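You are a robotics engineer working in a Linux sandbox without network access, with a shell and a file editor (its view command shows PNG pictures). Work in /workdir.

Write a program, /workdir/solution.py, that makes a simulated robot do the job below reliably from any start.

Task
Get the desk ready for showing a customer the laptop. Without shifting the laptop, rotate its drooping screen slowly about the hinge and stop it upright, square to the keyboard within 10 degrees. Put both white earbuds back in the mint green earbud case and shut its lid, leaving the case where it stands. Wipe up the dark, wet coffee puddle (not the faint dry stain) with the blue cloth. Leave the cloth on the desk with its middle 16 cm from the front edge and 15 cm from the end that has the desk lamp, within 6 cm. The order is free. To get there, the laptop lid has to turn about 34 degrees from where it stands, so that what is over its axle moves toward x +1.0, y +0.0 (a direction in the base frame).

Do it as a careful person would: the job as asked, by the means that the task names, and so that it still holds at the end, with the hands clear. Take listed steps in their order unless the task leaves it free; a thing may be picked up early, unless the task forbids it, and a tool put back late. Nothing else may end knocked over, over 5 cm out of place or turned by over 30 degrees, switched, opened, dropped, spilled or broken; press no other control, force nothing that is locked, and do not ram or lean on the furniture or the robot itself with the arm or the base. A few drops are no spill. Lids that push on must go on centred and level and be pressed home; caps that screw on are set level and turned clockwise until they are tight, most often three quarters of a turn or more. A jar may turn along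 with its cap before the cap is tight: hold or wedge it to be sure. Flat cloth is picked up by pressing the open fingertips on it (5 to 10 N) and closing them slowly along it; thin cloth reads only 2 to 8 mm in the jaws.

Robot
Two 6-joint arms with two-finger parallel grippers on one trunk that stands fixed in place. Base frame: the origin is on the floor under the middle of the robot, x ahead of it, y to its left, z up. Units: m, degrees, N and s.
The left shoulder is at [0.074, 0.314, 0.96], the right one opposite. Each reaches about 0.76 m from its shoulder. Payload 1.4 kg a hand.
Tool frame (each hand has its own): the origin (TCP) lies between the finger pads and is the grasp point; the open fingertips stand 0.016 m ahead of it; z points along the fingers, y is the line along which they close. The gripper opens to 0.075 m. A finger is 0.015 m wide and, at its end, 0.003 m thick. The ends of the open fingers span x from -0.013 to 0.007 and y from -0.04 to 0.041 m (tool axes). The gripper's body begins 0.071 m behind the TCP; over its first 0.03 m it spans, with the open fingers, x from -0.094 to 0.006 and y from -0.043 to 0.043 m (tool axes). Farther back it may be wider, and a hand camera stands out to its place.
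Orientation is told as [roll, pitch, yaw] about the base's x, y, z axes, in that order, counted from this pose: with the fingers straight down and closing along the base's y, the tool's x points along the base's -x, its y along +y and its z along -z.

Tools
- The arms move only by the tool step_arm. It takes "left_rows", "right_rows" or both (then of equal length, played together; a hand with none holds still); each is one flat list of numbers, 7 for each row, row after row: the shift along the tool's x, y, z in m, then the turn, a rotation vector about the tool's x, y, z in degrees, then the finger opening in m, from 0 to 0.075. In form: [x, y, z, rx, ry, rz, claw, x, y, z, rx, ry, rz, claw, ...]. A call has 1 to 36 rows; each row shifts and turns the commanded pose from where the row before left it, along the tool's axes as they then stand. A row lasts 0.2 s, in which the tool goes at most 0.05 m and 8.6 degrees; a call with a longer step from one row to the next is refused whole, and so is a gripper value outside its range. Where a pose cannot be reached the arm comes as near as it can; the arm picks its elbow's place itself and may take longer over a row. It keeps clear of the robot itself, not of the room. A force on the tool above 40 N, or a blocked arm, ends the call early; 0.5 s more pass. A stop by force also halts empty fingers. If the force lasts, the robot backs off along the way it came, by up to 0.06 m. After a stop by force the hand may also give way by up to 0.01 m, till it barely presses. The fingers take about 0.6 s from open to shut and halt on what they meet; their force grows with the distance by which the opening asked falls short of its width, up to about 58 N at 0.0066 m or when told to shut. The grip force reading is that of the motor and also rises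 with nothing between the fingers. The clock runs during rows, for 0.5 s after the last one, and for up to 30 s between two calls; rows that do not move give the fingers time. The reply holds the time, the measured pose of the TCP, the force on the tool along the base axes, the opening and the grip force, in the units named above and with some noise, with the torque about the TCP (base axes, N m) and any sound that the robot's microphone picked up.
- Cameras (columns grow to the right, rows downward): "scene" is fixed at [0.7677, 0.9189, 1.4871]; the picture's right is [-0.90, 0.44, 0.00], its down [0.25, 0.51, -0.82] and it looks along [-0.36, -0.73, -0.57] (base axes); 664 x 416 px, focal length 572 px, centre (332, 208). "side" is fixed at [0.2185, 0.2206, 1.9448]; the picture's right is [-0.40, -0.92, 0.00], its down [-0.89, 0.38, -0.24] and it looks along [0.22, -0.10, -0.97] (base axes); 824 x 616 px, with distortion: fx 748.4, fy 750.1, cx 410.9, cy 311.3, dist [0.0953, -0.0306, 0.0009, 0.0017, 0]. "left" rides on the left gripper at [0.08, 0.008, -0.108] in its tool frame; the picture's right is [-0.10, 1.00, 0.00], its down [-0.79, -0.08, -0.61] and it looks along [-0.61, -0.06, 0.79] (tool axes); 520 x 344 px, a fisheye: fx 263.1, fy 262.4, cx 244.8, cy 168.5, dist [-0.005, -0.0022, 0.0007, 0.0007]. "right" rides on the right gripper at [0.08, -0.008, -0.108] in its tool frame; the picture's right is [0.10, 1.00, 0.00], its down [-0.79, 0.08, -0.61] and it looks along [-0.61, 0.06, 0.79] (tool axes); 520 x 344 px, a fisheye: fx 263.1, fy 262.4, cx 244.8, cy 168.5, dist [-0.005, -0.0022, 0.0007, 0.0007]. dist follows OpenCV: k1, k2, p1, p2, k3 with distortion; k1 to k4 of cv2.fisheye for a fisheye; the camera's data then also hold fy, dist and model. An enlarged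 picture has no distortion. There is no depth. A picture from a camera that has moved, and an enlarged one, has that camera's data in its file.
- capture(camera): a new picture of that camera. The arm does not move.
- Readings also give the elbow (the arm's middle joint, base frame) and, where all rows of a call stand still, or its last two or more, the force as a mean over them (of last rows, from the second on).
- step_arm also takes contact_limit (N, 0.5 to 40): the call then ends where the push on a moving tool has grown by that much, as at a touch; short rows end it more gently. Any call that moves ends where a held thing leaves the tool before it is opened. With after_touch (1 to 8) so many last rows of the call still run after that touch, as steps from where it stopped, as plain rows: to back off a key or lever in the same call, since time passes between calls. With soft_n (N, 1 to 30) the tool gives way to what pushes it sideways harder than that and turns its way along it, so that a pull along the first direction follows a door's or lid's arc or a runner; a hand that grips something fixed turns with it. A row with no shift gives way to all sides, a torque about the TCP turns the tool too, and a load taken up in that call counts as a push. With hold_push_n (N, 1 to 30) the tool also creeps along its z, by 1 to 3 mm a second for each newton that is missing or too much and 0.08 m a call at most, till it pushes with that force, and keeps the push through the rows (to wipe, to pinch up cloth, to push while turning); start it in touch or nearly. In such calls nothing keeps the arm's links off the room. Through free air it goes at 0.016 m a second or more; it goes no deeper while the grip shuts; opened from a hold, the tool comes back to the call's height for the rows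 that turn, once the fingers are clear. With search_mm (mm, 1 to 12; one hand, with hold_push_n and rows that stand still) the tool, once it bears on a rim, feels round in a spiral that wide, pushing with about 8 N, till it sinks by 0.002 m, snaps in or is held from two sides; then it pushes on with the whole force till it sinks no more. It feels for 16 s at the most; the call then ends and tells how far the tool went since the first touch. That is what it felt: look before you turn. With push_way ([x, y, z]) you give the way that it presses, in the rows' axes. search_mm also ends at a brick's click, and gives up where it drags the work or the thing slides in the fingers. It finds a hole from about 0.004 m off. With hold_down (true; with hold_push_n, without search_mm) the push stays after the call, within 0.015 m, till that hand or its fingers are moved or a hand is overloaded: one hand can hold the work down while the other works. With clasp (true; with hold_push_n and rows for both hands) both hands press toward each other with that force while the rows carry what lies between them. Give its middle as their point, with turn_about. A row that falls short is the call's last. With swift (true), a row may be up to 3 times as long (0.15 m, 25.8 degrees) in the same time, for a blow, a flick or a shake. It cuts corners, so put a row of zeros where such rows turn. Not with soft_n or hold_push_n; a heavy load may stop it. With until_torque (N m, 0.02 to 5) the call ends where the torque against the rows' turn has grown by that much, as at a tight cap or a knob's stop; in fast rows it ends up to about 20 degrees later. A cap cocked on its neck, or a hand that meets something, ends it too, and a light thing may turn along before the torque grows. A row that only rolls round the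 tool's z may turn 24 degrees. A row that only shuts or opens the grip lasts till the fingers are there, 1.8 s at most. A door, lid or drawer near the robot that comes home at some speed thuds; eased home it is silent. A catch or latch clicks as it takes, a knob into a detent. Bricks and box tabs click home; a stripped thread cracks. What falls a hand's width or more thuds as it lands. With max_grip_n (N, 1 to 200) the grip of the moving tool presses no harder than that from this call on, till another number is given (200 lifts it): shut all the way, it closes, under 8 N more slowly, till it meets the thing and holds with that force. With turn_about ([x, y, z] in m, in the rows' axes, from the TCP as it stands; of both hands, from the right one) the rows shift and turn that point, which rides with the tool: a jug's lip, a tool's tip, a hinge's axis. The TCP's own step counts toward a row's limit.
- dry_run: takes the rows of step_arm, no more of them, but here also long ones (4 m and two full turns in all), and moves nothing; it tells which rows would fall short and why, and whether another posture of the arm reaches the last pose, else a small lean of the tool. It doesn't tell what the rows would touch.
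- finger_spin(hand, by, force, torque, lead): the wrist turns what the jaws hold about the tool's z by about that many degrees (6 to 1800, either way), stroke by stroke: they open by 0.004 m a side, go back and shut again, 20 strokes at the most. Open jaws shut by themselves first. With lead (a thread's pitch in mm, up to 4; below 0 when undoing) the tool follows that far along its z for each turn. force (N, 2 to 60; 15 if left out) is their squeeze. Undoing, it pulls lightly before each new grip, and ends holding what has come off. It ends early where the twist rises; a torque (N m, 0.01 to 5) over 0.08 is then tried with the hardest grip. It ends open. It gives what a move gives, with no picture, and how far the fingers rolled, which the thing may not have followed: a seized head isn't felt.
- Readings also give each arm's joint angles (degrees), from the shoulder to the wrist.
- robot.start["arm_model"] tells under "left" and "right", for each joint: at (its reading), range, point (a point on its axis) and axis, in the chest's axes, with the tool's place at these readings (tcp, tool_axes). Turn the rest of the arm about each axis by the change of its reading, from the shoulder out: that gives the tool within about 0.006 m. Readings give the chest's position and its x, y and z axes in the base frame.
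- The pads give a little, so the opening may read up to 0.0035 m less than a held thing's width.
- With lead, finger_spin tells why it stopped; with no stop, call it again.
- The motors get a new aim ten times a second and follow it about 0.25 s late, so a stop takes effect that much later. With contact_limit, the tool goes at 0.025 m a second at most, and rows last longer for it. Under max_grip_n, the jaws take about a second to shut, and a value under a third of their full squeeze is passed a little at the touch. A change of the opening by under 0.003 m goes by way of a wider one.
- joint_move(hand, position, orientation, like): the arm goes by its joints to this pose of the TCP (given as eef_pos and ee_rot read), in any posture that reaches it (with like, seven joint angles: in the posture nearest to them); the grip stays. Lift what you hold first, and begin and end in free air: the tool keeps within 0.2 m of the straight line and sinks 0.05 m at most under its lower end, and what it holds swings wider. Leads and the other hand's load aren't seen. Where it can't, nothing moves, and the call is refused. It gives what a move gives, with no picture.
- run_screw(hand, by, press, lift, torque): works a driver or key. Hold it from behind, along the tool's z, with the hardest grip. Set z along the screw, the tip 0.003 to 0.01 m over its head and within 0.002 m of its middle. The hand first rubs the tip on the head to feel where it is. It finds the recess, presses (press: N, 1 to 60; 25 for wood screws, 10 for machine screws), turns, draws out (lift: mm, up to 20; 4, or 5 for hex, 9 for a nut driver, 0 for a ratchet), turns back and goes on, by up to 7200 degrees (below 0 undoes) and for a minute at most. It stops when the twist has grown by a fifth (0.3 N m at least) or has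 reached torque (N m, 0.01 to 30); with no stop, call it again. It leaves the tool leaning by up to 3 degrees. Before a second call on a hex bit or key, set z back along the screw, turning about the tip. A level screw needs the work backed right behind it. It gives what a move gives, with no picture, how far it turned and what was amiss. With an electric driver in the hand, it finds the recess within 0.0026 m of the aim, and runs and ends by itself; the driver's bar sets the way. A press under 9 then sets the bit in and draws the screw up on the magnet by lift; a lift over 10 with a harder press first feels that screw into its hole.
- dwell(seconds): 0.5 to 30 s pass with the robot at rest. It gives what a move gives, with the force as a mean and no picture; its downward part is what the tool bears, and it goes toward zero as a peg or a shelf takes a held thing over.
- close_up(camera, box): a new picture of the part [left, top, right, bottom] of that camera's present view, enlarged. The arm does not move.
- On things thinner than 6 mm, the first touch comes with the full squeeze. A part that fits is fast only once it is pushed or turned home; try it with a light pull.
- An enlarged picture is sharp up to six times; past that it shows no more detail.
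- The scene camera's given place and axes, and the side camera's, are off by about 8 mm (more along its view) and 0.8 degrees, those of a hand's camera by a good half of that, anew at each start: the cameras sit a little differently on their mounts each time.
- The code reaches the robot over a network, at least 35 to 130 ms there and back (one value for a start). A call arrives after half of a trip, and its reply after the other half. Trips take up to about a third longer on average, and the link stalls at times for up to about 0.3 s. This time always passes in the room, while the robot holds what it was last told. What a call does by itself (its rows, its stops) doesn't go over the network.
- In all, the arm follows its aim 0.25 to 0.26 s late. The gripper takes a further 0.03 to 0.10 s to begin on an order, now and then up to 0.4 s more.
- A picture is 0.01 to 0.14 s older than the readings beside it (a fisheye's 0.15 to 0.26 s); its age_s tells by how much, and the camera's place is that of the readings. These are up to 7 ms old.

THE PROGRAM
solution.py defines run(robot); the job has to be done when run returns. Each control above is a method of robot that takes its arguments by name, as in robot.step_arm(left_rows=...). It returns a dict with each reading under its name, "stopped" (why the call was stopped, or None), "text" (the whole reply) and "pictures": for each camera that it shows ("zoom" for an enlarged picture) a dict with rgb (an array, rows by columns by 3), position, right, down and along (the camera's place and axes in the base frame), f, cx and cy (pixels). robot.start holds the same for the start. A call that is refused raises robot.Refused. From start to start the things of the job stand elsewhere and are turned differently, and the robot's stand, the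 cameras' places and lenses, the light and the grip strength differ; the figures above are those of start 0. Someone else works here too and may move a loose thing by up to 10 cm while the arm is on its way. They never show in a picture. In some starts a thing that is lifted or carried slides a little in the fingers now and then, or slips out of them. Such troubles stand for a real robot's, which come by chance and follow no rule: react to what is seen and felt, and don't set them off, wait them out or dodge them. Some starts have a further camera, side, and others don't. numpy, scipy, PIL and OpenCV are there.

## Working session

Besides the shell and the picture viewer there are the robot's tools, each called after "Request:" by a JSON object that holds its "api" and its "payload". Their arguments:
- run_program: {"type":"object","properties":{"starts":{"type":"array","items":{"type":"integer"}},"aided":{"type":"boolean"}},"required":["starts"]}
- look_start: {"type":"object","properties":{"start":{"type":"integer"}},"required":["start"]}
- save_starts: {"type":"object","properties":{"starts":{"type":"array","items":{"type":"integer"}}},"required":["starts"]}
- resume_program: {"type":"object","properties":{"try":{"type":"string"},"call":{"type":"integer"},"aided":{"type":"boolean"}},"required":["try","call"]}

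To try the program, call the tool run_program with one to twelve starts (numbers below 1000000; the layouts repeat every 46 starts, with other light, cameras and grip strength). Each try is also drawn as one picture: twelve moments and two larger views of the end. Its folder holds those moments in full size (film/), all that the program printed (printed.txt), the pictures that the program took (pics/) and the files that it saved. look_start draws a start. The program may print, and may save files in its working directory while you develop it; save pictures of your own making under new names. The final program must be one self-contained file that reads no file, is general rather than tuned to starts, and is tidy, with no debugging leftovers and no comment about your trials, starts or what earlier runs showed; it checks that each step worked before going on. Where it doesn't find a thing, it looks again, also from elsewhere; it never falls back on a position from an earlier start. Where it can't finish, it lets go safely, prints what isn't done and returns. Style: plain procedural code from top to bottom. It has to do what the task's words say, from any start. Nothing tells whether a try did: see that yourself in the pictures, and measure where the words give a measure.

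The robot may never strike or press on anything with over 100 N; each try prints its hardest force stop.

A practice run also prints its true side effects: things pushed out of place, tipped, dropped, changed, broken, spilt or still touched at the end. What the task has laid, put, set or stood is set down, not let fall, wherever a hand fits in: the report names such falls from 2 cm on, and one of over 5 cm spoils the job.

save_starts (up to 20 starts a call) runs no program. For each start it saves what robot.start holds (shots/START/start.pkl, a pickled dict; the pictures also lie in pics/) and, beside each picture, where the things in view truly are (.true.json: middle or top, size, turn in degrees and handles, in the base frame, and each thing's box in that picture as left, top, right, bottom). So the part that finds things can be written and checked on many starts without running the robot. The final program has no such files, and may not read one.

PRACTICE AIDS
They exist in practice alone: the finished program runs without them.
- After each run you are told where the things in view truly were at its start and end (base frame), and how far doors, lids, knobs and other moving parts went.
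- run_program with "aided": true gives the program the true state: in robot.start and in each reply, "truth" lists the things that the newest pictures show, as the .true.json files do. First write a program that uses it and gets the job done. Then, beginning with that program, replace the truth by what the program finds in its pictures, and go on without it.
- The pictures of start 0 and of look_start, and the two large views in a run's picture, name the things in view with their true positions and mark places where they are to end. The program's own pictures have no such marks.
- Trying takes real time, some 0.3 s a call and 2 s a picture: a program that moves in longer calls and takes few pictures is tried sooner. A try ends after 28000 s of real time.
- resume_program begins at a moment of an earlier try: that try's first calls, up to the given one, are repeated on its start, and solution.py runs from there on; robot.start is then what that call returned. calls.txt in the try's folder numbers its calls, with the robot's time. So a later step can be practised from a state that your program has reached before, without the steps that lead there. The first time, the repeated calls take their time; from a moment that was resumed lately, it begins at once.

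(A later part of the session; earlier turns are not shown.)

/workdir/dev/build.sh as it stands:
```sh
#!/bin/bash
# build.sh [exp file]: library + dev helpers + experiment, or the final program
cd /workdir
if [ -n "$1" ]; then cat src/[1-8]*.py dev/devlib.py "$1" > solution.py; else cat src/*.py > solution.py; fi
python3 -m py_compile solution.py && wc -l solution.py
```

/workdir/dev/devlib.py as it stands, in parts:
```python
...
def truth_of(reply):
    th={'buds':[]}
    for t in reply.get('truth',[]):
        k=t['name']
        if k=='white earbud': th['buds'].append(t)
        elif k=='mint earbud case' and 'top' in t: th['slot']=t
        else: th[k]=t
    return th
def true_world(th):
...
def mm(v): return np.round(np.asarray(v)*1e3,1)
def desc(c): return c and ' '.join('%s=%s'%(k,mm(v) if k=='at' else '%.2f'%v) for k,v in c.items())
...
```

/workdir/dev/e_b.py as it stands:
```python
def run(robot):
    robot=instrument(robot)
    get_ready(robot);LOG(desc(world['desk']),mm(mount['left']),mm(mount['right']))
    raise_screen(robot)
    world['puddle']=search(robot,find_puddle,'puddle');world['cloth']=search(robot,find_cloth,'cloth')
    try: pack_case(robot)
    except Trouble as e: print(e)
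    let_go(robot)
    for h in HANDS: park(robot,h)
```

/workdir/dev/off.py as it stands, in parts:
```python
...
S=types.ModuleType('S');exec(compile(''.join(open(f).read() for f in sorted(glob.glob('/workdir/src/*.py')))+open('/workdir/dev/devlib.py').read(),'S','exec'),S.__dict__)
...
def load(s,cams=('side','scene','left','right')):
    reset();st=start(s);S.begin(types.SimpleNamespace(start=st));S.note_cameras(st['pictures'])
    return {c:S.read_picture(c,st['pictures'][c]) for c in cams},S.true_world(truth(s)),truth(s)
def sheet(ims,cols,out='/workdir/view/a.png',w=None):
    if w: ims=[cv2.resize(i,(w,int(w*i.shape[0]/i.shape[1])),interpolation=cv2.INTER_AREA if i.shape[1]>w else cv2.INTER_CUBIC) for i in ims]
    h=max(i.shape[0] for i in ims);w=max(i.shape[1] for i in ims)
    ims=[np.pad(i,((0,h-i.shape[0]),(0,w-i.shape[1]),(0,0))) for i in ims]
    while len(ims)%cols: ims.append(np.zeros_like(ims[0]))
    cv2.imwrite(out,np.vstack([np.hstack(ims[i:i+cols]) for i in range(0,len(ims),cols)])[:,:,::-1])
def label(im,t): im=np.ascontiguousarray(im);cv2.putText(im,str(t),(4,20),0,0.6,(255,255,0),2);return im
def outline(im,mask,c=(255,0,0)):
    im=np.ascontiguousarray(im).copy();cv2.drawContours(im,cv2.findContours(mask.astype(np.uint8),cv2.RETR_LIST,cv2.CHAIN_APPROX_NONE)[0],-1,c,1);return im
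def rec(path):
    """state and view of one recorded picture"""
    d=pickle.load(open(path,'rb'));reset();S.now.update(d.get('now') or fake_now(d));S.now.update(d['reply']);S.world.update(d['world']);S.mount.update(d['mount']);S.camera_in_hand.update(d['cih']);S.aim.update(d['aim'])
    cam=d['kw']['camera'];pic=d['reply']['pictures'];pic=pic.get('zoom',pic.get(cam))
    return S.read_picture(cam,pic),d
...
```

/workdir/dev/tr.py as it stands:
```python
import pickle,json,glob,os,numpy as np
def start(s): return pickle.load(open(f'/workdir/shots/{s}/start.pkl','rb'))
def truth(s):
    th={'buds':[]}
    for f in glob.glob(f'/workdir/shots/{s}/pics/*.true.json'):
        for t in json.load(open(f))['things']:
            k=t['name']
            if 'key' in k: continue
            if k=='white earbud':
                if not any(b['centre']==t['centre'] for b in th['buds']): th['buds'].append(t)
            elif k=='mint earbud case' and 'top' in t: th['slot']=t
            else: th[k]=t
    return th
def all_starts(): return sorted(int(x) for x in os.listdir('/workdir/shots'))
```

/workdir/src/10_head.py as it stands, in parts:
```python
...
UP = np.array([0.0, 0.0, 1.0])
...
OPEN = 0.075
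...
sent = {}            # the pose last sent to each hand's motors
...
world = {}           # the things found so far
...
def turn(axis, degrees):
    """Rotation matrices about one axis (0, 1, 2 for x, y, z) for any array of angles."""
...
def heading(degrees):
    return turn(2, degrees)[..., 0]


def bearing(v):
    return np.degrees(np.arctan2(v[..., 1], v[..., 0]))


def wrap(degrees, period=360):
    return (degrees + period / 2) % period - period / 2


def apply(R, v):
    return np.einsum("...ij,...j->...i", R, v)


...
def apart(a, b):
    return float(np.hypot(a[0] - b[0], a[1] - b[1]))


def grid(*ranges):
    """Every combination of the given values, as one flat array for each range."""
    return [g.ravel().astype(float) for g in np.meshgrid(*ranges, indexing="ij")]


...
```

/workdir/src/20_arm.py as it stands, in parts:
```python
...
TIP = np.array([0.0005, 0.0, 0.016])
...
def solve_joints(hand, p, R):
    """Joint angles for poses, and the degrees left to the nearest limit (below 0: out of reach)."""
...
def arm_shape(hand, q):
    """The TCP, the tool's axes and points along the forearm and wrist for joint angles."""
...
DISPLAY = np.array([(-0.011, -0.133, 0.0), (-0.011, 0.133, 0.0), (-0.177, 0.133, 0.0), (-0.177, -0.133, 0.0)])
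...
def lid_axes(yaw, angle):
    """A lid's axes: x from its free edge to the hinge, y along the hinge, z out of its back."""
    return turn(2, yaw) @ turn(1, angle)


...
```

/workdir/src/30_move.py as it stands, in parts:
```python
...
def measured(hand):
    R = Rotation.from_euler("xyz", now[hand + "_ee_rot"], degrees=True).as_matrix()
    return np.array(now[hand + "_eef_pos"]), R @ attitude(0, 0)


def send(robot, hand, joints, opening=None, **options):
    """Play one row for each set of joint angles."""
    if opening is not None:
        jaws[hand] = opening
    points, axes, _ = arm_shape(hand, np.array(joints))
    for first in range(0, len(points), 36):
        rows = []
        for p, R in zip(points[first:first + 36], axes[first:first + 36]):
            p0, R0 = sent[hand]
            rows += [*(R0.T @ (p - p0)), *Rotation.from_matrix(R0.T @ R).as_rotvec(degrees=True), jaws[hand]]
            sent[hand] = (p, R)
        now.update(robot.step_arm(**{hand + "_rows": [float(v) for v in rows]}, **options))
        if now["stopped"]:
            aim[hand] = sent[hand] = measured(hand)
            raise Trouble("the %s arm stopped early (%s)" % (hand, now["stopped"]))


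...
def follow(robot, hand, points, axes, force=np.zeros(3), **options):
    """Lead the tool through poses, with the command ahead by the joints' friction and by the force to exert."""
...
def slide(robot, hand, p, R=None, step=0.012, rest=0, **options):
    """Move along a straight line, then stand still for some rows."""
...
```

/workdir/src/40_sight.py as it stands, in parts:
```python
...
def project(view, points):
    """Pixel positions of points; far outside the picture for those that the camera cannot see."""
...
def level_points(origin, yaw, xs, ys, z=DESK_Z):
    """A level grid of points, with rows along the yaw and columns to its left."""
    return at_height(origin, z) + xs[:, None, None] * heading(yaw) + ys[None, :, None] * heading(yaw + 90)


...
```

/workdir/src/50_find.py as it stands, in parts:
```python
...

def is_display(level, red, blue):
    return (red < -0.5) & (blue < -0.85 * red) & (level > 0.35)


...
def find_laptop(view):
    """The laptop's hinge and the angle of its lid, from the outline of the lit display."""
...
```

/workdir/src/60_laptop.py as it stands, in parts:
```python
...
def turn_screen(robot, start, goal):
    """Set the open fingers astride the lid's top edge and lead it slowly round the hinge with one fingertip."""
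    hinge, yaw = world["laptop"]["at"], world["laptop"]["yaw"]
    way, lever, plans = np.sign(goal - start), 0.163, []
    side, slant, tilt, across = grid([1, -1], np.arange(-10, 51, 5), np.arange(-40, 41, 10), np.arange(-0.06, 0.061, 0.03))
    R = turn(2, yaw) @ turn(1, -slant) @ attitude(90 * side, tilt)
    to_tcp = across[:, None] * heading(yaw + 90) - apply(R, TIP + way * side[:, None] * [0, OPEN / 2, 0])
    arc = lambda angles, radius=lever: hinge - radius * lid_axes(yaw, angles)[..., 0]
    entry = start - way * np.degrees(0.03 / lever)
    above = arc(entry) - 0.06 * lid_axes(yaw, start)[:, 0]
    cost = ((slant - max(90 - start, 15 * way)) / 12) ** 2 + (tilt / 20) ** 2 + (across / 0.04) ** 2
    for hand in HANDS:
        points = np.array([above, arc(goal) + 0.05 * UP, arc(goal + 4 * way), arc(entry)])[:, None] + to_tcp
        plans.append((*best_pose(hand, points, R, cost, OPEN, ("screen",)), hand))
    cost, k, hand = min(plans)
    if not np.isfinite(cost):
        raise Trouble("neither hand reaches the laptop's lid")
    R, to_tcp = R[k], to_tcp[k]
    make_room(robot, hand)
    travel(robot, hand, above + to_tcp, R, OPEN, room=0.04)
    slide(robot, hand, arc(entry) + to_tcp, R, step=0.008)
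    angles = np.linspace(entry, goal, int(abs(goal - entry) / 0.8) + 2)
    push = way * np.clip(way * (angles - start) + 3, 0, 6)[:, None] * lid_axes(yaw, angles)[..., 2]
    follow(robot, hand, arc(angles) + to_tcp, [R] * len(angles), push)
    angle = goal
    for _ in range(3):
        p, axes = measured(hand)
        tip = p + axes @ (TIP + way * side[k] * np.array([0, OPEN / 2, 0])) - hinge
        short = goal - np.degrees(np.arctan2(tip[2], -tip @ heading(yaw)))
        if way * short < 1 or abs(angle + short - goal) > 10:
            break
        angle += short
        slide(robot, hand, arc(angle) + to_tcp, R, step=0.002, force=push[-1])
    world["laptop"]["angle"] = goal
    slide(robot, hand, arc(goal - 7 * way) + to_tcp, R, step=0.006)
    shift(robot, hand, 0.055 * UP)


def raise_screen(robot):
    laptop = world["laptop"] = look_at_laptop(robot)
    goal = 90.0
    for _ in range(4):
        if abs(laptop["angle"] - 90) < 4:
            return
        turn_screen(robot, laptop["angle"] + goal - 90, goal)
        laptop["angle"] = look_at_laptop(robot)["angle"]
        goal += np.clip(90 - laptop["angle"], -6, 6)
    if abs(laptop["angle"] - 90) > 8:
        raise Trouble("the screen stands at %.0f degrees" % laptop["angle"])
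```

View /workdir/runs/016_start8/film.png

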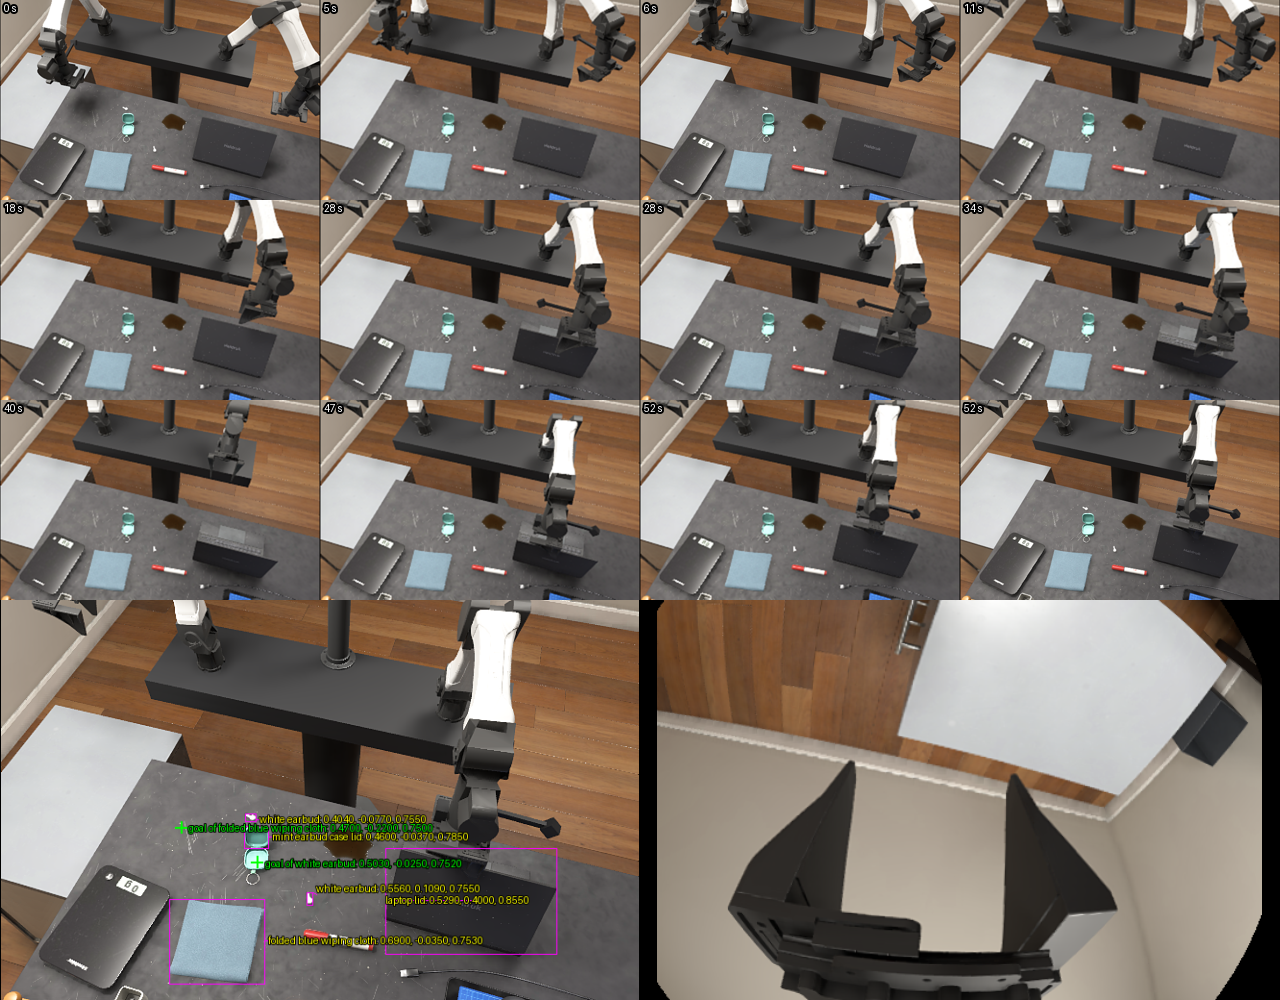

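```bash
cd /workdir/dev; cat > t7.py <<'E'
from off import *
ims=[]
for i in (5,6):
    v,d=rec(f'../runs/016_start8/rec{i:03d}.pkl');L=S.find_laptop(v);im=v['rgb'].copy();im=cv2.resize(outline(im,v['clear']),None,fx=1.5,fy=1.5)
    t=S.truth_of(d['reply'])['laptop lid'];print(t['now'],S.desc(L))
    c=L['at']+S.DISPLAY@S.lid_axes(L['yaw'],L['angle']).T
    ims.append(im)
sheet(ims,2)
E
python3 t7.py
```

```text
55.9 at=[551.5 404.6 767. ] yaw=1.04 angle=57.59
93.6 at=[535.7 408.6 767. ] yaw=-3.64 angle=96.84
```

View /workdir/view/a.png

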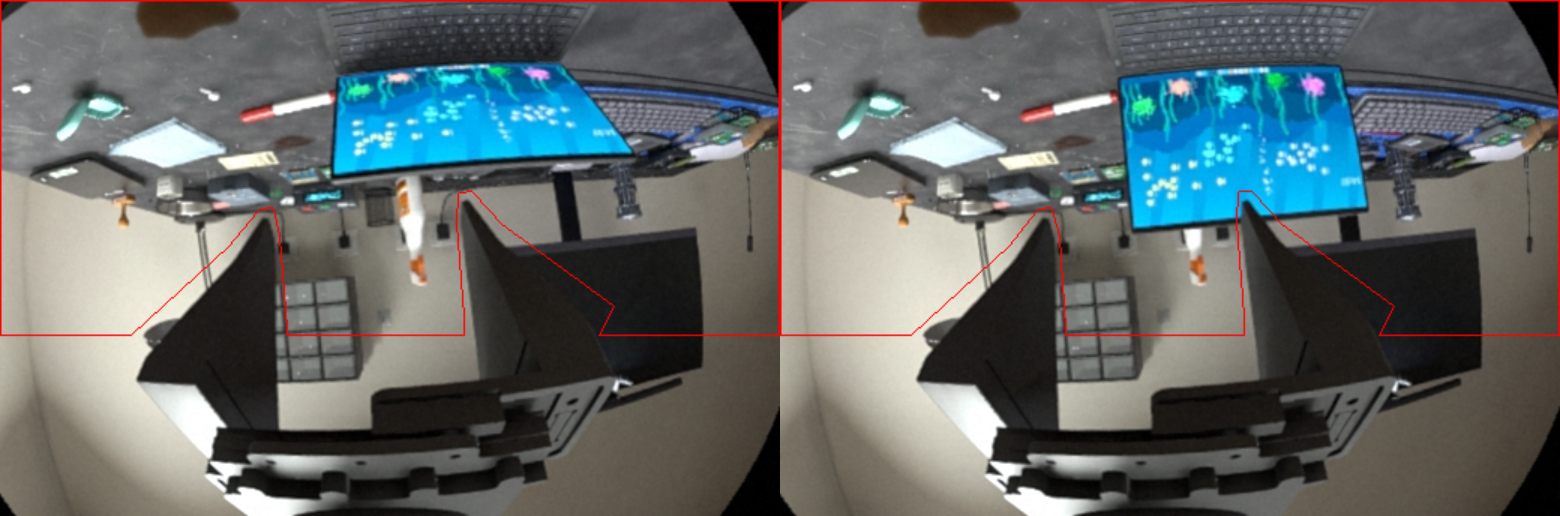

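```bash
cd /workdir/dev; cat > t10.py <<'E'
from off import *
import glob
D=[];keep={}
f0=S.display_misfit
def spy(x,v,o): keep['o']=o;return f0(x,v,o)
S.display_misfit=spy
for f in sorted(glob.glob('../runs/01[5-9]*/rec*.pkl')+glob.glob('../runs/02*/rec*.pkl')):
    d=pickle.load(open(f,'rb'))
    if d['tag'] not in('laptop','look_at_laptop') or d['kw']['camera']!='left' or 'truth' not in d['reply']: continue
    v,d=rec(f);L=S.find_laptop(v);T=S.true_world(S.truth_of(d['reply']))['laptop']
    print(f[8:],S.mm((L['at']-T['at'])@S.turn(2,T['yaw'])),'yaw %.1f angle %.1f err %.1f'%(L['yaw']-T['yaw'],T['angle'],L['angle']-T['angle']));D.append((v,keep['o'],T))
def res(x):
    S.DISPLAY=np.array([(-x[0],-x[2],x[4]),(-x[0],x[2],x[4]),(-x[1],x[2],x[4]),(-x[1],-x[2],x[4])]);out=[[(x[3]-0.5)*3,x[4]*1000]]
    for k,(v,o,T) in enumerate(D):
        e=x[5+6*k:11+6*k];v=dict(v,position=v['position']+e[3:]*1e-3)
        o=S.Rotation.from_rotvec([0,0,e[2]],degrees=True).apply(o)
        out+=[(f0(np.array([*T['at'][:2],T['yaw'],T['angle'],e[0],e[1]]),v,o)+x[3])*0.5,e[:3]*0.4,e[3:]*0.15]
    return np.concatenate(out)
f=S.least_squares(res,np.r_[0.011,0.177,0.133,0.5,0,np.zeros(6*len(D))],x_scale=np.r_[[0.001]*3,1,0.001,np.ones(6*len(D))],loss='soft_l1',f_scale=0.5);print(f.x[:5],f.x[5:].reshape(-1,6).round(1))
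E
python3 t10.py
```

```text
015_start10/rec002.pkl [-5.  23.2  0. ] yaw 6.8 angle 55.9 err 1.5
015_start3/rec002.pkl [8.2 0.  0. ] yaw 0.2 angle 55.9 err 0.5
015_start42/rec002.pkl [ -0.6 -12.9   0. ] yaw -0.5 angle 55.9 err 3.0
016_start8/rec005.pkl [-2.5  4.6  0. ] yaw 1.0 angle 55.9 err 1.7
016_start8/rec006.pkl [-18.3   8.6   0. ] yaw -3.6 angle 93.6 err 3.2
[-0.0007  0.176   0.1331  0.4894  0.0001] [[ 4.5  4.  -6.1  0.2 17.7 -2.1]
 [ 2.8 -3.7 -0.  -3.8  0.   7.2]
 [ 3.9  4.3  0.7  3.7  4.5 -6.2]
 [ 1.5  2.2 -1.   0.2  2.1 -3. ]
 [ 1.3  2.9 -1.2 -0.2  3.5  2.5]]
```

```bash
cd /workdir; sed -i 's/^DISPLAY = .*/DISPLAY = np.array([(-0.003, -0.133, 0.0), (-0.003, 0.133, 0.0), (-0.179, 0.133, 0.0), (-0.179, -0.133, 0.0)])/' src/20_arm.py; cd dev; python3 t10.py | head -5; cd ..; python3 - <<'E'
s=open('src/60_laptop.py').read()
a=s.index("    push = way * np.clip");b=s.index('    world["laptop"]["angle"] = goal')
s=s[:a]+'''    follow(robot, hand, arc(angles) + to_tcp, [R] * len(angles))
    angle = goal
    for _ in range(4):
        p, axes = measured(hand)
        tip = p + axes @ (TIP + way * side[k] * np.array([0, OPEN / 2, 0])) - hinge
        short = goal - np.degrees(np.arctan2(tip[2], -tip @ heading(yaw)))
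        if way * short < 1 or abs(angle + short - goal) > 16:
            break
        angle += short
        slide(robot, hand, arc(angle) + to_tcp, R, step=0.002)
'''+s[b:]
s=s.replace("arc = lambda angles, radius=lever: hinge - radius *","arc = lambda angles: hinge - lever *")
s=s.replace("arc(goal + 4 * way), arc(entry)","arc(goal + 7 * way), arc(entry)")
s=s.replace('''        if abs(laptop["angle"] - 90) < 4:''','''        if abs(laptop["angle"] - 90) < 5:''')
open('src/60_laptop.py','w').write(s)
s=open('src/30_move.py').read()
s=s.replace('''    points, axes, _ = arm_shape(hand, np.array(joints))
    for first''','''    before, steps = solve_joints(hand, *sent[hand])[0], []
    for q in joints:
        p, R, _ = arm_shape(hand, np.array([before, q]))
        size = max(np.linalg.norm(p[1] - p[0]) / 0.044, Rotation.from_matrix(R[0].T @ R[1]).magnitude() / np.radians(7.8))
        steps += list(np.linspace(before, q, int(size) + 2)[1:])
        before = q
    points, axes, _ = arm_shape(hand, np.array(steps))
    for first''')
s=s.replace('"""Play one row for each set of joint angles."""','"""Play a row for each set of joint angles, or several where one would be too long."""')
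open('src/30_move.py','w').write(s)
E
dev/build.sh dev/e_b.py
```

```text
015_start10/rec002.pkl [-3.  23.6  0. ] yaw 6.5 angle 55.9 err 0.0
015_start3/rec002.pkl [10.5  0.   0. ] yaw 0.1 angle 55.9 err -1.1
015_start42/rec002.pkl [  2.3 -13.1   0. ] yaw 0.6 angle 55.9 err 0.6
016_start8/rec005.pkl [-0.4  4.7  0. ] yaw 1.1 angle 55.9 err 0.2
016_start8/rec006.pkl [0.7 4.2 0. ] yaw 1.3 angle 93.6 err -0.6
1348 solution.py
```

Request:
{"api": "run_program", "payload": {"starts": [8], "aided": true}}

```text
start 8: the program ran to its end; ended at 371 s after 159 calls; force stops 1, the hardest at 40 N; side effects: none; picture: runs/017_start8/film.png
truly, at the start (base frame, m): laptop lid middle [0.505, 0.4, 0.844], turned to 55.9 degrees (shut 0.0, open 115.0); white earbud middle [0.404, -0.077, 0.755], turned -17.0 degrees; mint earbud case top [0.503, -0.025, 0.752], turned 105.0 degrees; white earbud middle [0.556, 0.109, 0.755], turned -62.0 degrees; mint earbud case lid middle [0.46, -0.037, 0.785], turned to 110.5 degrees (shut 0.0, open 125.0); folded blue wiping cloth middle [0.69, -0.035, 0.753], its own corners [[0.603, 0.029, 0.751], [0.603, 0.022, 0.753], [0.607, 0.024, 0.754], [0.611, 0.027, 0.756]], 27% lying open; desk front corner top [0.45, -0.1, 0.75], turned -90.0 degrees; laptop control key middle [0.452, 0.512, 0.765], slid to -0.0 (shut 0.0, open 0.001); laptop fn key middle [0.452, 0.495, 0.765], slid to -0.0 (shut 0.0, open 0.001); laptop sys key middle [0.452, 0.478, 0.765], slid to -0.0 (shut 0.0, open 0.001); laptop shift key middle [0.469, 0.504, 0.765], slid to -0.0 (shut 0.0, open 0.001); laptop alt key middle [0.452, 0.462, 0.765], slid to -0.0 (shut 0.0, open 0.001); laptop z key middle [0.469, 0.478, 0.765], slid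 to -0.0 (shut 0.0, open 0.001); laptop caps key middle [0.487, 0.508, 0.765], slid to -0.0 (shut 0.0, open 0.001); laptop x key middle [0.469, 0.462, 0.765], slid to -0.0 (shut 0.0, open 0.001); laptop a key middle [0.487, 0.486, 0.765], slid to -0.0 (shut 0.0, open 0.001)
truly, at the end (base frame, m): laptop lid middle [0.559, 0.4, 0.859], turned to 91.3 degrees (shut 0.0, open 115.0); white earbud middle [0.504, -0.024, 0.758], turned 58.0 degrees; mint earbud case top [0.503, -0.025, 0.752], turned 105.0 degrees; white earbud middle [0.556, 0.109, 0.755], turned -62.0 degrees; mint earbud case lid middle [0.46, -0.037, 0.785], turned to 110.6 degrees (shut 0.0, open 125.0); folded blue wiping cloth middle [0.69, -0.035, 0.753], its own corners [[0.603, 0.029, 0.751], [0.603, 0.022, 0.753], [0.607, 0.024, 0.754], [0.611, 0.027, 0.756]], 27% lying open; desk front corner top [0.45, -0.1, 0.75], turned -90.0 degrees; laptop control key middle [0.452, 0.512, 0.765], slid to -0.0 (shut 0.0, open 0.001); laptop fn key middle [0.452, 0.495, 0.765], slid to -0.0 (shut 0.0, open 0.001); laptop sys key middle [0.452, 0.478, 0.765], slid to -0.0 (shut 0.0, open 0.001); laptop alt key middle [0.452, 0.462, 0.765], slid to -0.0 (shut 0.0, open 0.001); laptop shift key middle [0.469, 0.504, 0.765], slid to -0.0 (shut 0.0, open 0.001); laptop z key middle [0.469, 0.478, 0.765], slid to -0.0 (shut 0.0, open 0.001); laptop x key middle [0.47, 0.462, 0.765], slid to -0.0 (shut 0.0, open 0.001); laptop space key middle [0.452, 0.412, 0.765], slid to -0.0 (shut 0.0, open 0.001); laptop c key middle [0.47, 0.446, 0.765], slid to -0.0 (shut 0.0, open 0.001)
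truly, parts that move: laptop lid turns from 0 (shut) to 115 (open) degrees: 55.9 at the start, 55.9 to 91.3 on the way, 91.3 at the end; mint earbud case lid turns from 0 (shut) to 125 (open) degrees: 110.5 at the start, 110.5 to 110.6 on the way, 110.6 at the end; laptop control key slides from 0 (shut) to 1 (open) mm: -0 at the start, -0 to -0 on the way, -0 at the end; laptop fn key slides from 0 (shut) to 1 (open) mm: -0 at the start, -0 to -0 on the way, -0 at the end; laptop sys key slides from 0 (shut) to 1 (open) mm: -0 at the start, -0 to -0 on the way, -0 at the end; laptop shift key slides from 0 (shut) to 1 (open) mm: -0 at the start, -0 to -0 on the way, -0 at the end; laptop alt key slides from 0 (shut) to 1 (open) mm: -0 at the start, -0 to -0 on the way, -0 at the end; laptop z key slides from 0 (shut) to 1 (open) mm: -0 at the start, -0 to -0 on the way, -0 at the end
1 of 2 earbuds are in the case: the earbud is no longer where it was
```

```bash
cd /workdir; cut -c1-220 runs/017_start8/log.txt | head -60
```

```text
5 #4 at=[ 314.4 -371.6  750. ] yaw=0.32 [ 2.1  2.  -4.6] [1.7 5.4 2.5]
14 #5 look_at_laptop at=[554.1 405.2 767. ] yaw=1.31 angle=56.14
43 #6 look_at_laptop at=[554.6 404.7 767. ] yaw=1.42 angle=91.23
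48 #10 loose_buds ['at=[569.9 108.8 755.6] yaw=207.00 contrast=0.74 likeness=0.95', 'at=[413.7 -71.3 755.6] yaw=255.00 contrast=0.63 likeness=0.88']
60 #11 see_case True left at=[505.5 -38.8 769.1] yaw=195.84 angle=113.48 misfit=1.17 share=0.89
66 #13 see_bud True left at=[572.6 107.5 755.6] yaw=210.00 contrast=0.97 likeness=0.81 err [-0.8  1.3 -3.2]
69 #14 see_bud False left at=[572.6 107.5 755.6] yaw=210.00 contrast=0.97 likeness=0.81 err [-2.4  0.2  3.1]
69 #14 trouble in pick_bud : the earbud is not between the fingers
69 #14 trouble in pack_bud : the earbud is not between the fingers
82 #15 loose_buds ['at=[569.9 108.4 755.6] yaw=204.00 contrast=0.74 likeness=0.95', 'at=[413.3 -72.5 755.6] yaw=252.00 contrast=0.63 likeness=0.94']
93 #16 see_case True left at=[505.6 -35.3 772.4] yaw=196.08 angle=112.14 misfit=0.94 share=0.91
99 #18 see_bud True left at=[573.  109.4 755.6] yaw=213.00 contrast=0.94 likeness=0.73 err [-2.1 -0.  -5.4]
102 #19 see_bud False left at=[573.  109.4 755.6] yaw=213.00 contrast=0.94 likeness=0.73 err [-4.9  0.7  3.1]
102 #19 trouble in pick_bud : the earbud is not between the fingers
102 #19 trouble in pack_bud : the earbud is not between the fingers
116 #20 loose_buds ['at=[569.9 108.8 755.6] yaw=207.00 contrast=0.73 likeness=0.95', 'at=[413.3 -72.5 755.6] yaw=252.00 contrast=0.63 likeness=0.94']
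126 #21 see_case True left at=[505.4 -36.9 771.5] yaw=196.12 angle=112.81 misfit=0.92 share=0.91
132 #23 see_bud True left at=[573.  107.5 755.6] yaw=210.00 contrast=0.93 likeness=0.82 err [-0.   0.2  0.8]
135 #24 see_bud False left at=[573.  107.5 755.6] yaw=210.00 contrast=0.93 likeness=0.82 err [-5.1  0.7  2.9]
135 #24 trouble in pick_bud : the earbud is not between the fingers
135 #24 trouble in pack_bud : the earbud is not between the fingers
149 #25 loose_buds ['at=[569.9 108.4 755.6] yaw=204.00 contrast=0.73 likeness=0.95', 'at=[413.3 -72.5 755.6] yaw=252.00 contrast=0.63 likeness=0.94']
159 #26 see_case True left at=[505.4 -35.6 771.9] yaw=195.92 angle=112.15 misfit=1.06 share=0.91
165 #28 see_bud True left at=[573.7 107.8 755.6] yaw=210.00 contrast=1.00 likeness=0.83 err [ 0.2 -0.8  0.1]
168 #29 see_bud False left at=[573.7 107.8 755.6] yaw=210.00 contrast=1.00 likeness=0.83 err [-1.6 -0.4  3.1]
168 #29 trouble in pick_bud : the earbud is not between the fingers
168 #29 trouble in pack_bud : the earbud is not between the fingers
182 #30 loose_buds ['at=[569.9 108.4 755.6] yaw=207.00 contrast=0.74 likeness=0.93', 'at=[413.7 -71.3 755.6] yaw=255.00 contrast=0.63 likeness=0.88']
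191 #31 see_case True left at=[505.7 -36.4 771.6] yaw=196.07 angle=112.63 misfit=0.96 share=0.91
209 #33 loose_buds ['at=[412.9 -72.5 755.6] yaw=252.00 contrast=0.63 likeness=0.94']
219 #34 see_case True left at=[504.3 -35.2 767.9] yaw=196.10 angle=112.20 misfit=0.96 share=0.93
230 #36 see_bud True left at=[402.2 -86.3 755.6] yaw=249.00 contrast=1.14 likeness=0.80 err [ 2.2 -0.7 -0.5]
232 #37 see_bud True left at=[399.4 -83.4 758.7] yaw=261.00 contrast=1.34 likeness=0.82 err [-2.   0.5  4.1]
236 #38 see_bud True left at=[402.3 -81.6 758.6] yaw=258.00 contrast=1.32 likeness=0.82 err [-2.2  1.7  3.9]
239 #38 trouble in send : the left arm stopped early (stopped in row 2 (left hand): the force on the tool passed its limit at 40 N (the readings are from after the stop); the commanded pose is now the measured one)
239 #38 trouble in pick_bud : the left arm stopped early (stopped in row 2 (left hand): the force on the tool passed its limit at 40 N (the readings are from after the stop); the commanded pose is now the measured one)
239 #38 trouble in pack_bud : the left arm stopped early (stopped in row 2 (left hand): the force on the tool passed its limit at 40 N (the readings are from after the stop); the commanded pose is now the measured one)
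250 #39 loose_buds ['at=[413.3 -72.5 755.6] yaw=252.00 contrast=0.63 likeness=0.94']
260 #40 see_case True left at=[505.5 -35.  771.6] yaw=195.89 angle=112.11 misfit=1.17 share=0.93
271 #42 see_bud True left at=[398.7 -83.7 755.6] yaw=261.00 contrast=1.14 likeness=0.76 err [-3.6  3.7 -5.2]
274 #43 see_bud True left at=[398.9 -85.3 758.6] yaw=258.00 contrast=1.21 likeness=0.81 err [-3.2  2.1  4. ]
278 #44 see_bud True left at=[399.9 -81.6 758.6] yaw=261.00 contrast=1.37 likeness=0.85 err [-1.9  1.9  4.1]
281 #45 see_bud True left at=[400.2 -83.9 758.4] yaw=258.00 contrast=1.25 likeness=0.83 err [-4.   0.8  3.8]
286 #45 pick_bud left az -117 tilt 6 lean 6 head [ 1.   0.  12.9] stem [-0.99  0.08  0.12] w 0.011
294 #46 see_case True left at=[505.7 -37.  768.3] yaw=196.98 angle=112.20 misfit=0.44 share=0.82
296 #48 see_case True left at=[503.9 -37.2 767.4] yaw=195.88 angle=111.39 misfit=0.99 share=0.62
306 #48 drop_in_case left az -29 tilt 18 lean -6 body [[1.7, -10.2], [-12.6, 2.4]]
310 #49 see_case True left at=[505.  -36.8 771.7] yaw=196.20 angle=112.98 misfit=1.02 share=0.95
326 #52 loose_buds ['at=[555.7  92.6 755.6] yaw=207.00 contrast=0.89 likeness=0.96']
329 #53 see_case True right at=[503.6 -29.6 761.8] yaw=192.91 angle=108.30 misfit=0.43 share=1.00
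333 #55 see_bud False right at=[555.9 106.8 755.6] yaw=216.00 contrast=0.95 likeness=0.91 err [-2.3 -1.1 -1.5]
333 #55 trouble in pick_bud : the earbud is no longer where it was
333 #55 trouble in pack_bud : the earbud is no longer where it was
352 #58 loose_buds ['at=[555.7  93.3 755.6] yaw=210.00 contrast=0.87 likeness=0.97']
356 #59 see_case True right at=[505.3 -29.2 760.9] yaw=192.98 angle=108.64 misfit=0.40 share=1.00
359 #61 see_bud False right at=[560.4 110.8 755.6] yaw=216.00 contrast=1.06 likeness=0.87 err [-0.9 -1.3 -2.9]
359 #61 trouble in pick_bud : the earbud is no longer where it was
359 #61 trouble in pack_bud : the earbud is no longer where it was
```

```bash
cd /workdir/dev; cat > show.py <<'E'
from off import *
# show.py run cols width ids...
ims=[]
for i in sys.argv[4:]:
    v,d=rec(glob.glob(f'/workdir/runs/{sys.argv[1]}*/rec{int(i):03d}.pkl')[0] if '_' not in sys.argv[1] else f'/workdir/runs/{sys.argv[1]}/rec{int(i):03d}.pkl')
    ims.append(label(outline(v['rgb'],v['clear']),f"{i} {v['camera']} {d['tag']}"))
sheet(ims,int(sys.argv[2]),w=int(sys.argv[3]))
E
python3 show.py 017 4 380 11 13 14 37 38 45 46 48 49 53 55 61; grep -n " 23[0-9]\.[0-9] s\| 24[0-2]\.[0-9] s" ../runs/017_start8/calls.txt; ls ../runs/017_start8/film
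```

```text
85:85 231.1 s step_arm
86:86 232.5 s step_arm
87:87 232.6 s close_up
88:88 233.7 s step_arm
89:89 234.5 s step_arm
90:90 235.9 s step_arm
91:91 235.9 s close_up
92:92 237.0 s step_arm
93:93 237.8 s step_arm
94:94 238.8 s step_arm
95:95 241.1 s step_arm
00_0s.png
01_11s.png
02_43s.png
03_66s.png
04_93s.png
05_116s.png
06_159s.png
07_191s.png
08_236s.png
09_281s.png
10_343s.png
11_371s.png
```

View /workdir/view/a.png

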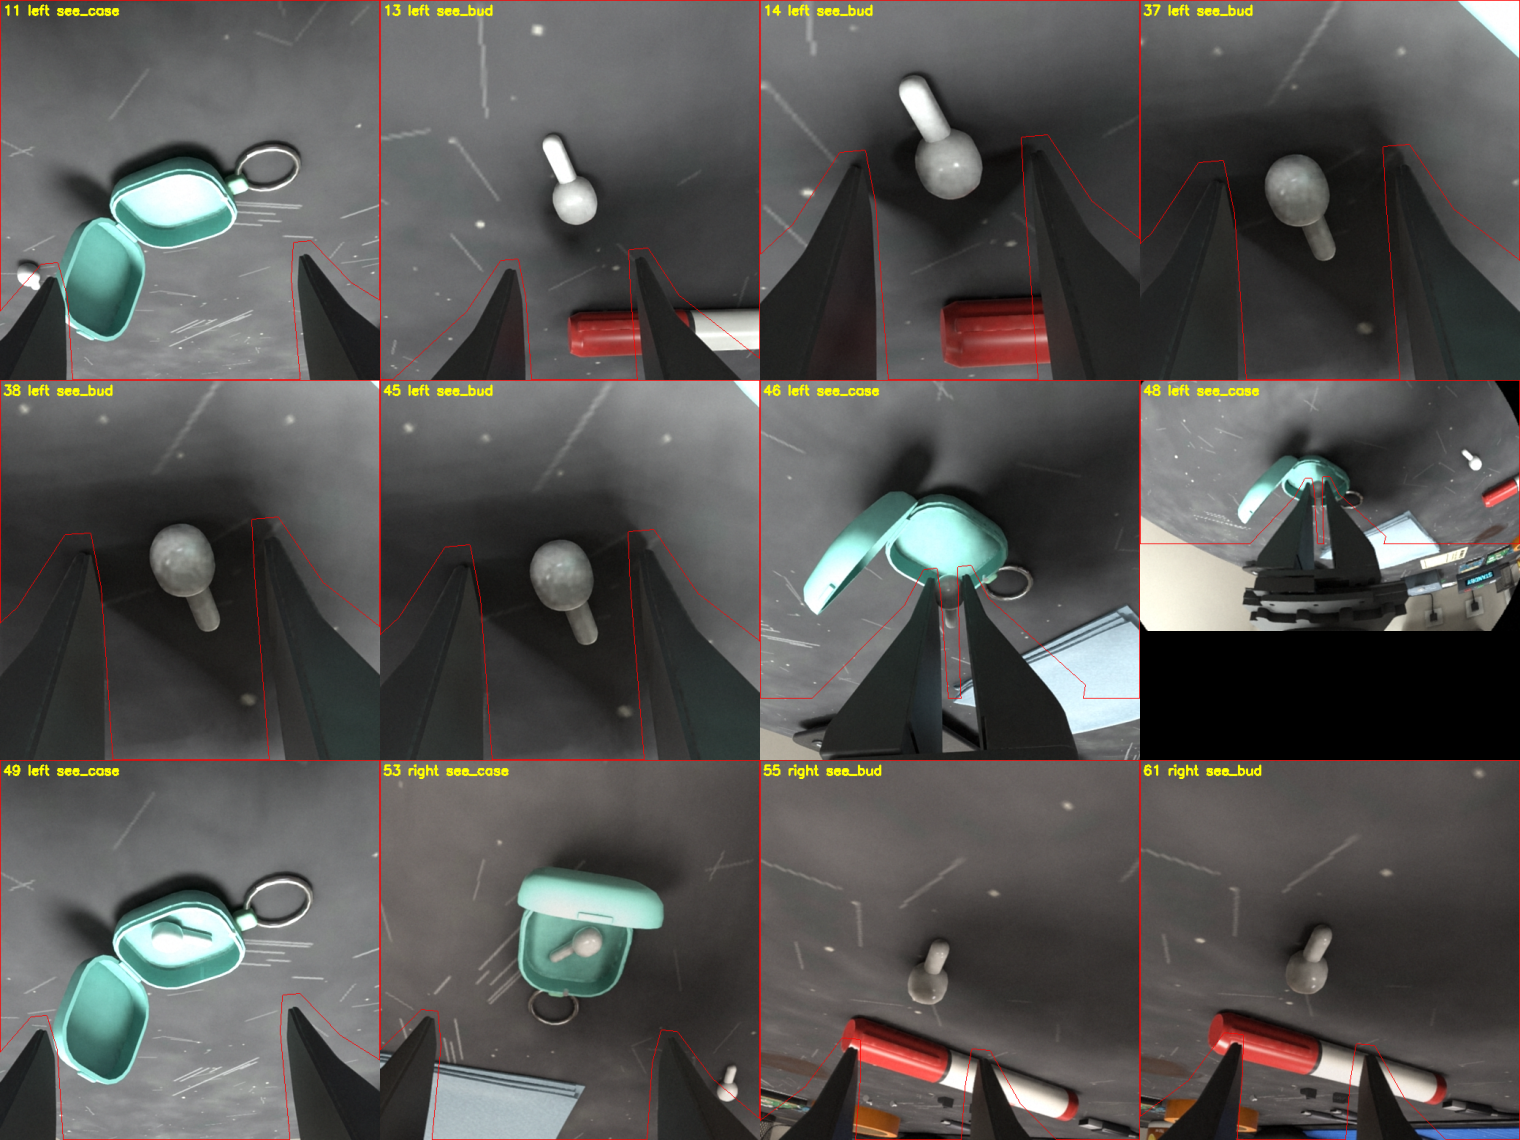

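```bash
cd /workdir
python3 - <<'E'
s=open('src/50_find.py').read()
s=s.replace('''

def is_display(''','''

def bud_edges(view, light, centres, yaws, width):
    """For each place of the head and way of the stem: how much of an earbud's outline shows as an edge (0 to 1)."""
    sight = centres.mean(0) - view["position"]
    sight /= np.linalg.norm(sight)
    stem = heading(yaws) - 0.08 * UP
    across = np.cross(sight, stem)
    across = (across / np.linalg.norm(across, axis=1, keepdims=True))[:, None]
    along, stem = np.cross(across, sight), stem[:, None]
    angles = np.radians(np.r_[np.linspace(45, 315, 20), -60, -20, 20, 60])[:, None]
    circle, shank = np.cos(angles) * along + np.sin(angles) * across, np.linspace(0.011, 0.019, 5)[:, None] * stem
    outward = np.concatenate([circle, across + 0 * shank, -across + 0 * shank], 1)
    edge = np.concatenate([HEAD_R * circle[:, :20], STEM_L * stem + STEM_R * circle[:, 20:],
                           shank + STEM_R * across, shank - STEM_R * across], 1)
    middle = project(view, centres.mean(0))
    shifts = (project(view, centres) - middle)[:, None]
    inner, outer = (cv2.remap(light, *np.moveaxis(shifts + project(view, centres.mean(0) + edge + d * outward).reshape(-1, 2), -1, 0)
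                              .astype(np.float32), cv2.INTER_LINEAR).reshape(len(centres), len(yaws), -1) for d in (-width, width))
    step = np.nan_to_num(np.tanh((inner - outer) / 0.15), nan=0.25)
    return np.maximum(step, -0.4 * step).mean(-1) + 0.05 * np.clip(np.nan_to_num(inner - outer), 0, 1).mean(-1)


def trace_bud(view, near, reach):
    """The earbud near a place, by its outline, which shows even in the hand's shadow."""
    light = np.where(view["clear"] > 0, np.log(cv2.GaussianBlur(view["layers"][..., 0], (0, 0), 1.2) + 0.05), np.nan).astype(np.float32)
    span, found = np.arange(-reach, reach, 0.001), []
    centres, yaws = level_points(near, 0, span, span, near[2]).reshape(-1, 3), np.arange(0, 360, 10)
    edges = bud_edges(view, light, centres, yaws, 0.0016)
    for i in np.argsort(-edges.max(1))[:12]:
        head, yaw = centres[i], yaws[edges[i].argmax()]
        around, turns = head + np.stack(grid(*[np.arange(-6, 7) * 0.0003] * 2, [0]), -1), yaw + np.arange(-10, 11, 2)
        fine = bud_edges(view, light, around, turns, 0.0009)
        i, j = np.unravel_index(fine.argmax(), fine.shape)
        found.append(dict(at=around[i], yaw=turns[j], edges=fine.max()))
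    return max(found, key=lambda bud: bud["edges"])

HEAD_R,STEM_R,STEM_L=0.0065,0.0028,0.0195

def is_display(''')
open('src/50_find.py','w').write(s)
E
cd dev; cat > t11.py <<'E'
from off import *
import time
ims=[]
for f in sorted(glob.glob('../runs/%s*/rec*.pkl'%sys.argv[1])):
    d=pickle.load(open(f,'rb'))
    if d['tag']!='see_bud': continue
    v,d=rec(f);b=S.world['buds'][0];t=time.time();r=S.trace_bud(v,b['at'],0.03);t=time.time()-t
    T=min(S.true_world(S.truth_of(d['reply']))['buds'] or [b],key=lambda x:S.apart(x['at'],r['at']))
    no=[S.trace_bud(v,r['at']-0.045*S.heading(S.bearing(r['at']-v['position'])+a),0.02)['edges'] for a in(-35,35)]
    print(f[-7:-4],S.mm(r['at']-T['at']),'%.0f'%S.wrap(r['yaw']-T['yaw']),'%.2f'%r['edges'],np.round(no,2),'%.1fs'%t)
    im=v['rgb'].copy();c=S.project(v,r['at']);k=v['f']/np.linalg.norm(r['at']-v['position']);e=S.project(v,r['at']+S.STEM_L*(S.heading(r['yaw'])-0.08*S.UP))
    cv2.circle(im,tuple(np.round(c).astype(int)),int(round(k*S.HEAD_R)),(255,0,0),1);cv2.circle(im,tuple(np.round(e).astype(int)),int(round(k*S.STEM_R)),(255,0,0),1)
    m=((c+e)/2).astype(int);im=np.pad(im,((120,120),(120,120),(0,0)))[m[1]:m[1]+240,m[0]:m[0]+240];ims.append(label(im,f[-7:-4]))
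sheet(ims,6)
E
python3 t11.py 017; python3 -c "
from tr import *;print(truth(8)['buds'])"
```

```text
013 [ 6.  -6.5  0. ] 2 1.05 [0.4  0.53] 0.6s
014 [ 4.2 -4.6  0. ] 2 1.05 [0.57 0.65] 0.4s
018 [ 7.7 -6.5  0. ] 2 1.05 [0.51 0.53] 0.4s
019 [ 4.3 -3.3  0. ] 2 1.05 [0.56 0.64] 0.5s
023 [ 6.9 -7.1  0. ] 2 1.05 [0.43 0.57] 0.4s
024 [ 3.6 -5.9  0. ] 2 1.05 [0.59 0.67] 0.4s
028 [ 7.8 -6.8  0. ] 2 1.05 [0.41 0.56] 0.3s
029 [ 4.1 -4.6  0. ] 2 1.05 [0.57 0.7 ] 0.4s
036 [ -5.9 -16.9   0. ] 3 1.05 [0.76 0.49] 0.3s
037 [ -8.9 -17.1   0. ] 5 1.05 [0.65 0.65] 0.5s
038 [ -5.  -13.1   3.1] 3 1.05 [0.68 0.65] 0.5s
042 [ -5.7 -15.9   0. ] 3 1.05 [0.78 0.48] 0.5s
043 [ -8.6 -16.9   0. ] 5 1.05 [0.65 0.67] 0.4s
044 [ -5.6 -13.3   3. ] 3 1.05 [0.69 0.68] 0.3s
045 [ -6.6 -14.3   3. ] 3 1.05 [0.71 0.63] 0.3s
055 [-4.  -3.8  0. ] -2 1.03 [0.54 0.54] 0.4s
061 [-5.5 -4.1  0. ] 0 1.00 [0.54 0.48] 0.4s
[{'name': 'white earbud', 'centre': [0.404, -0.077, 0.755], 'size': [0.012, 0.028, 0.011], 'yaw': -17.0, 'tilt': 0, 'foot_top_z': [0.75, 0.761], 'box': [500, 268, 516, 278]}, {'name': 'white earbud', 'centre': [0.556, 0.109, 0.755], 'size': [0.012, 0.028, 0.011], 'yaw': -62.0, 'tilt': 0, 'foot_top_z': [0.75, 0.761], 'box': [349, 285, 366, 294]}]
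```

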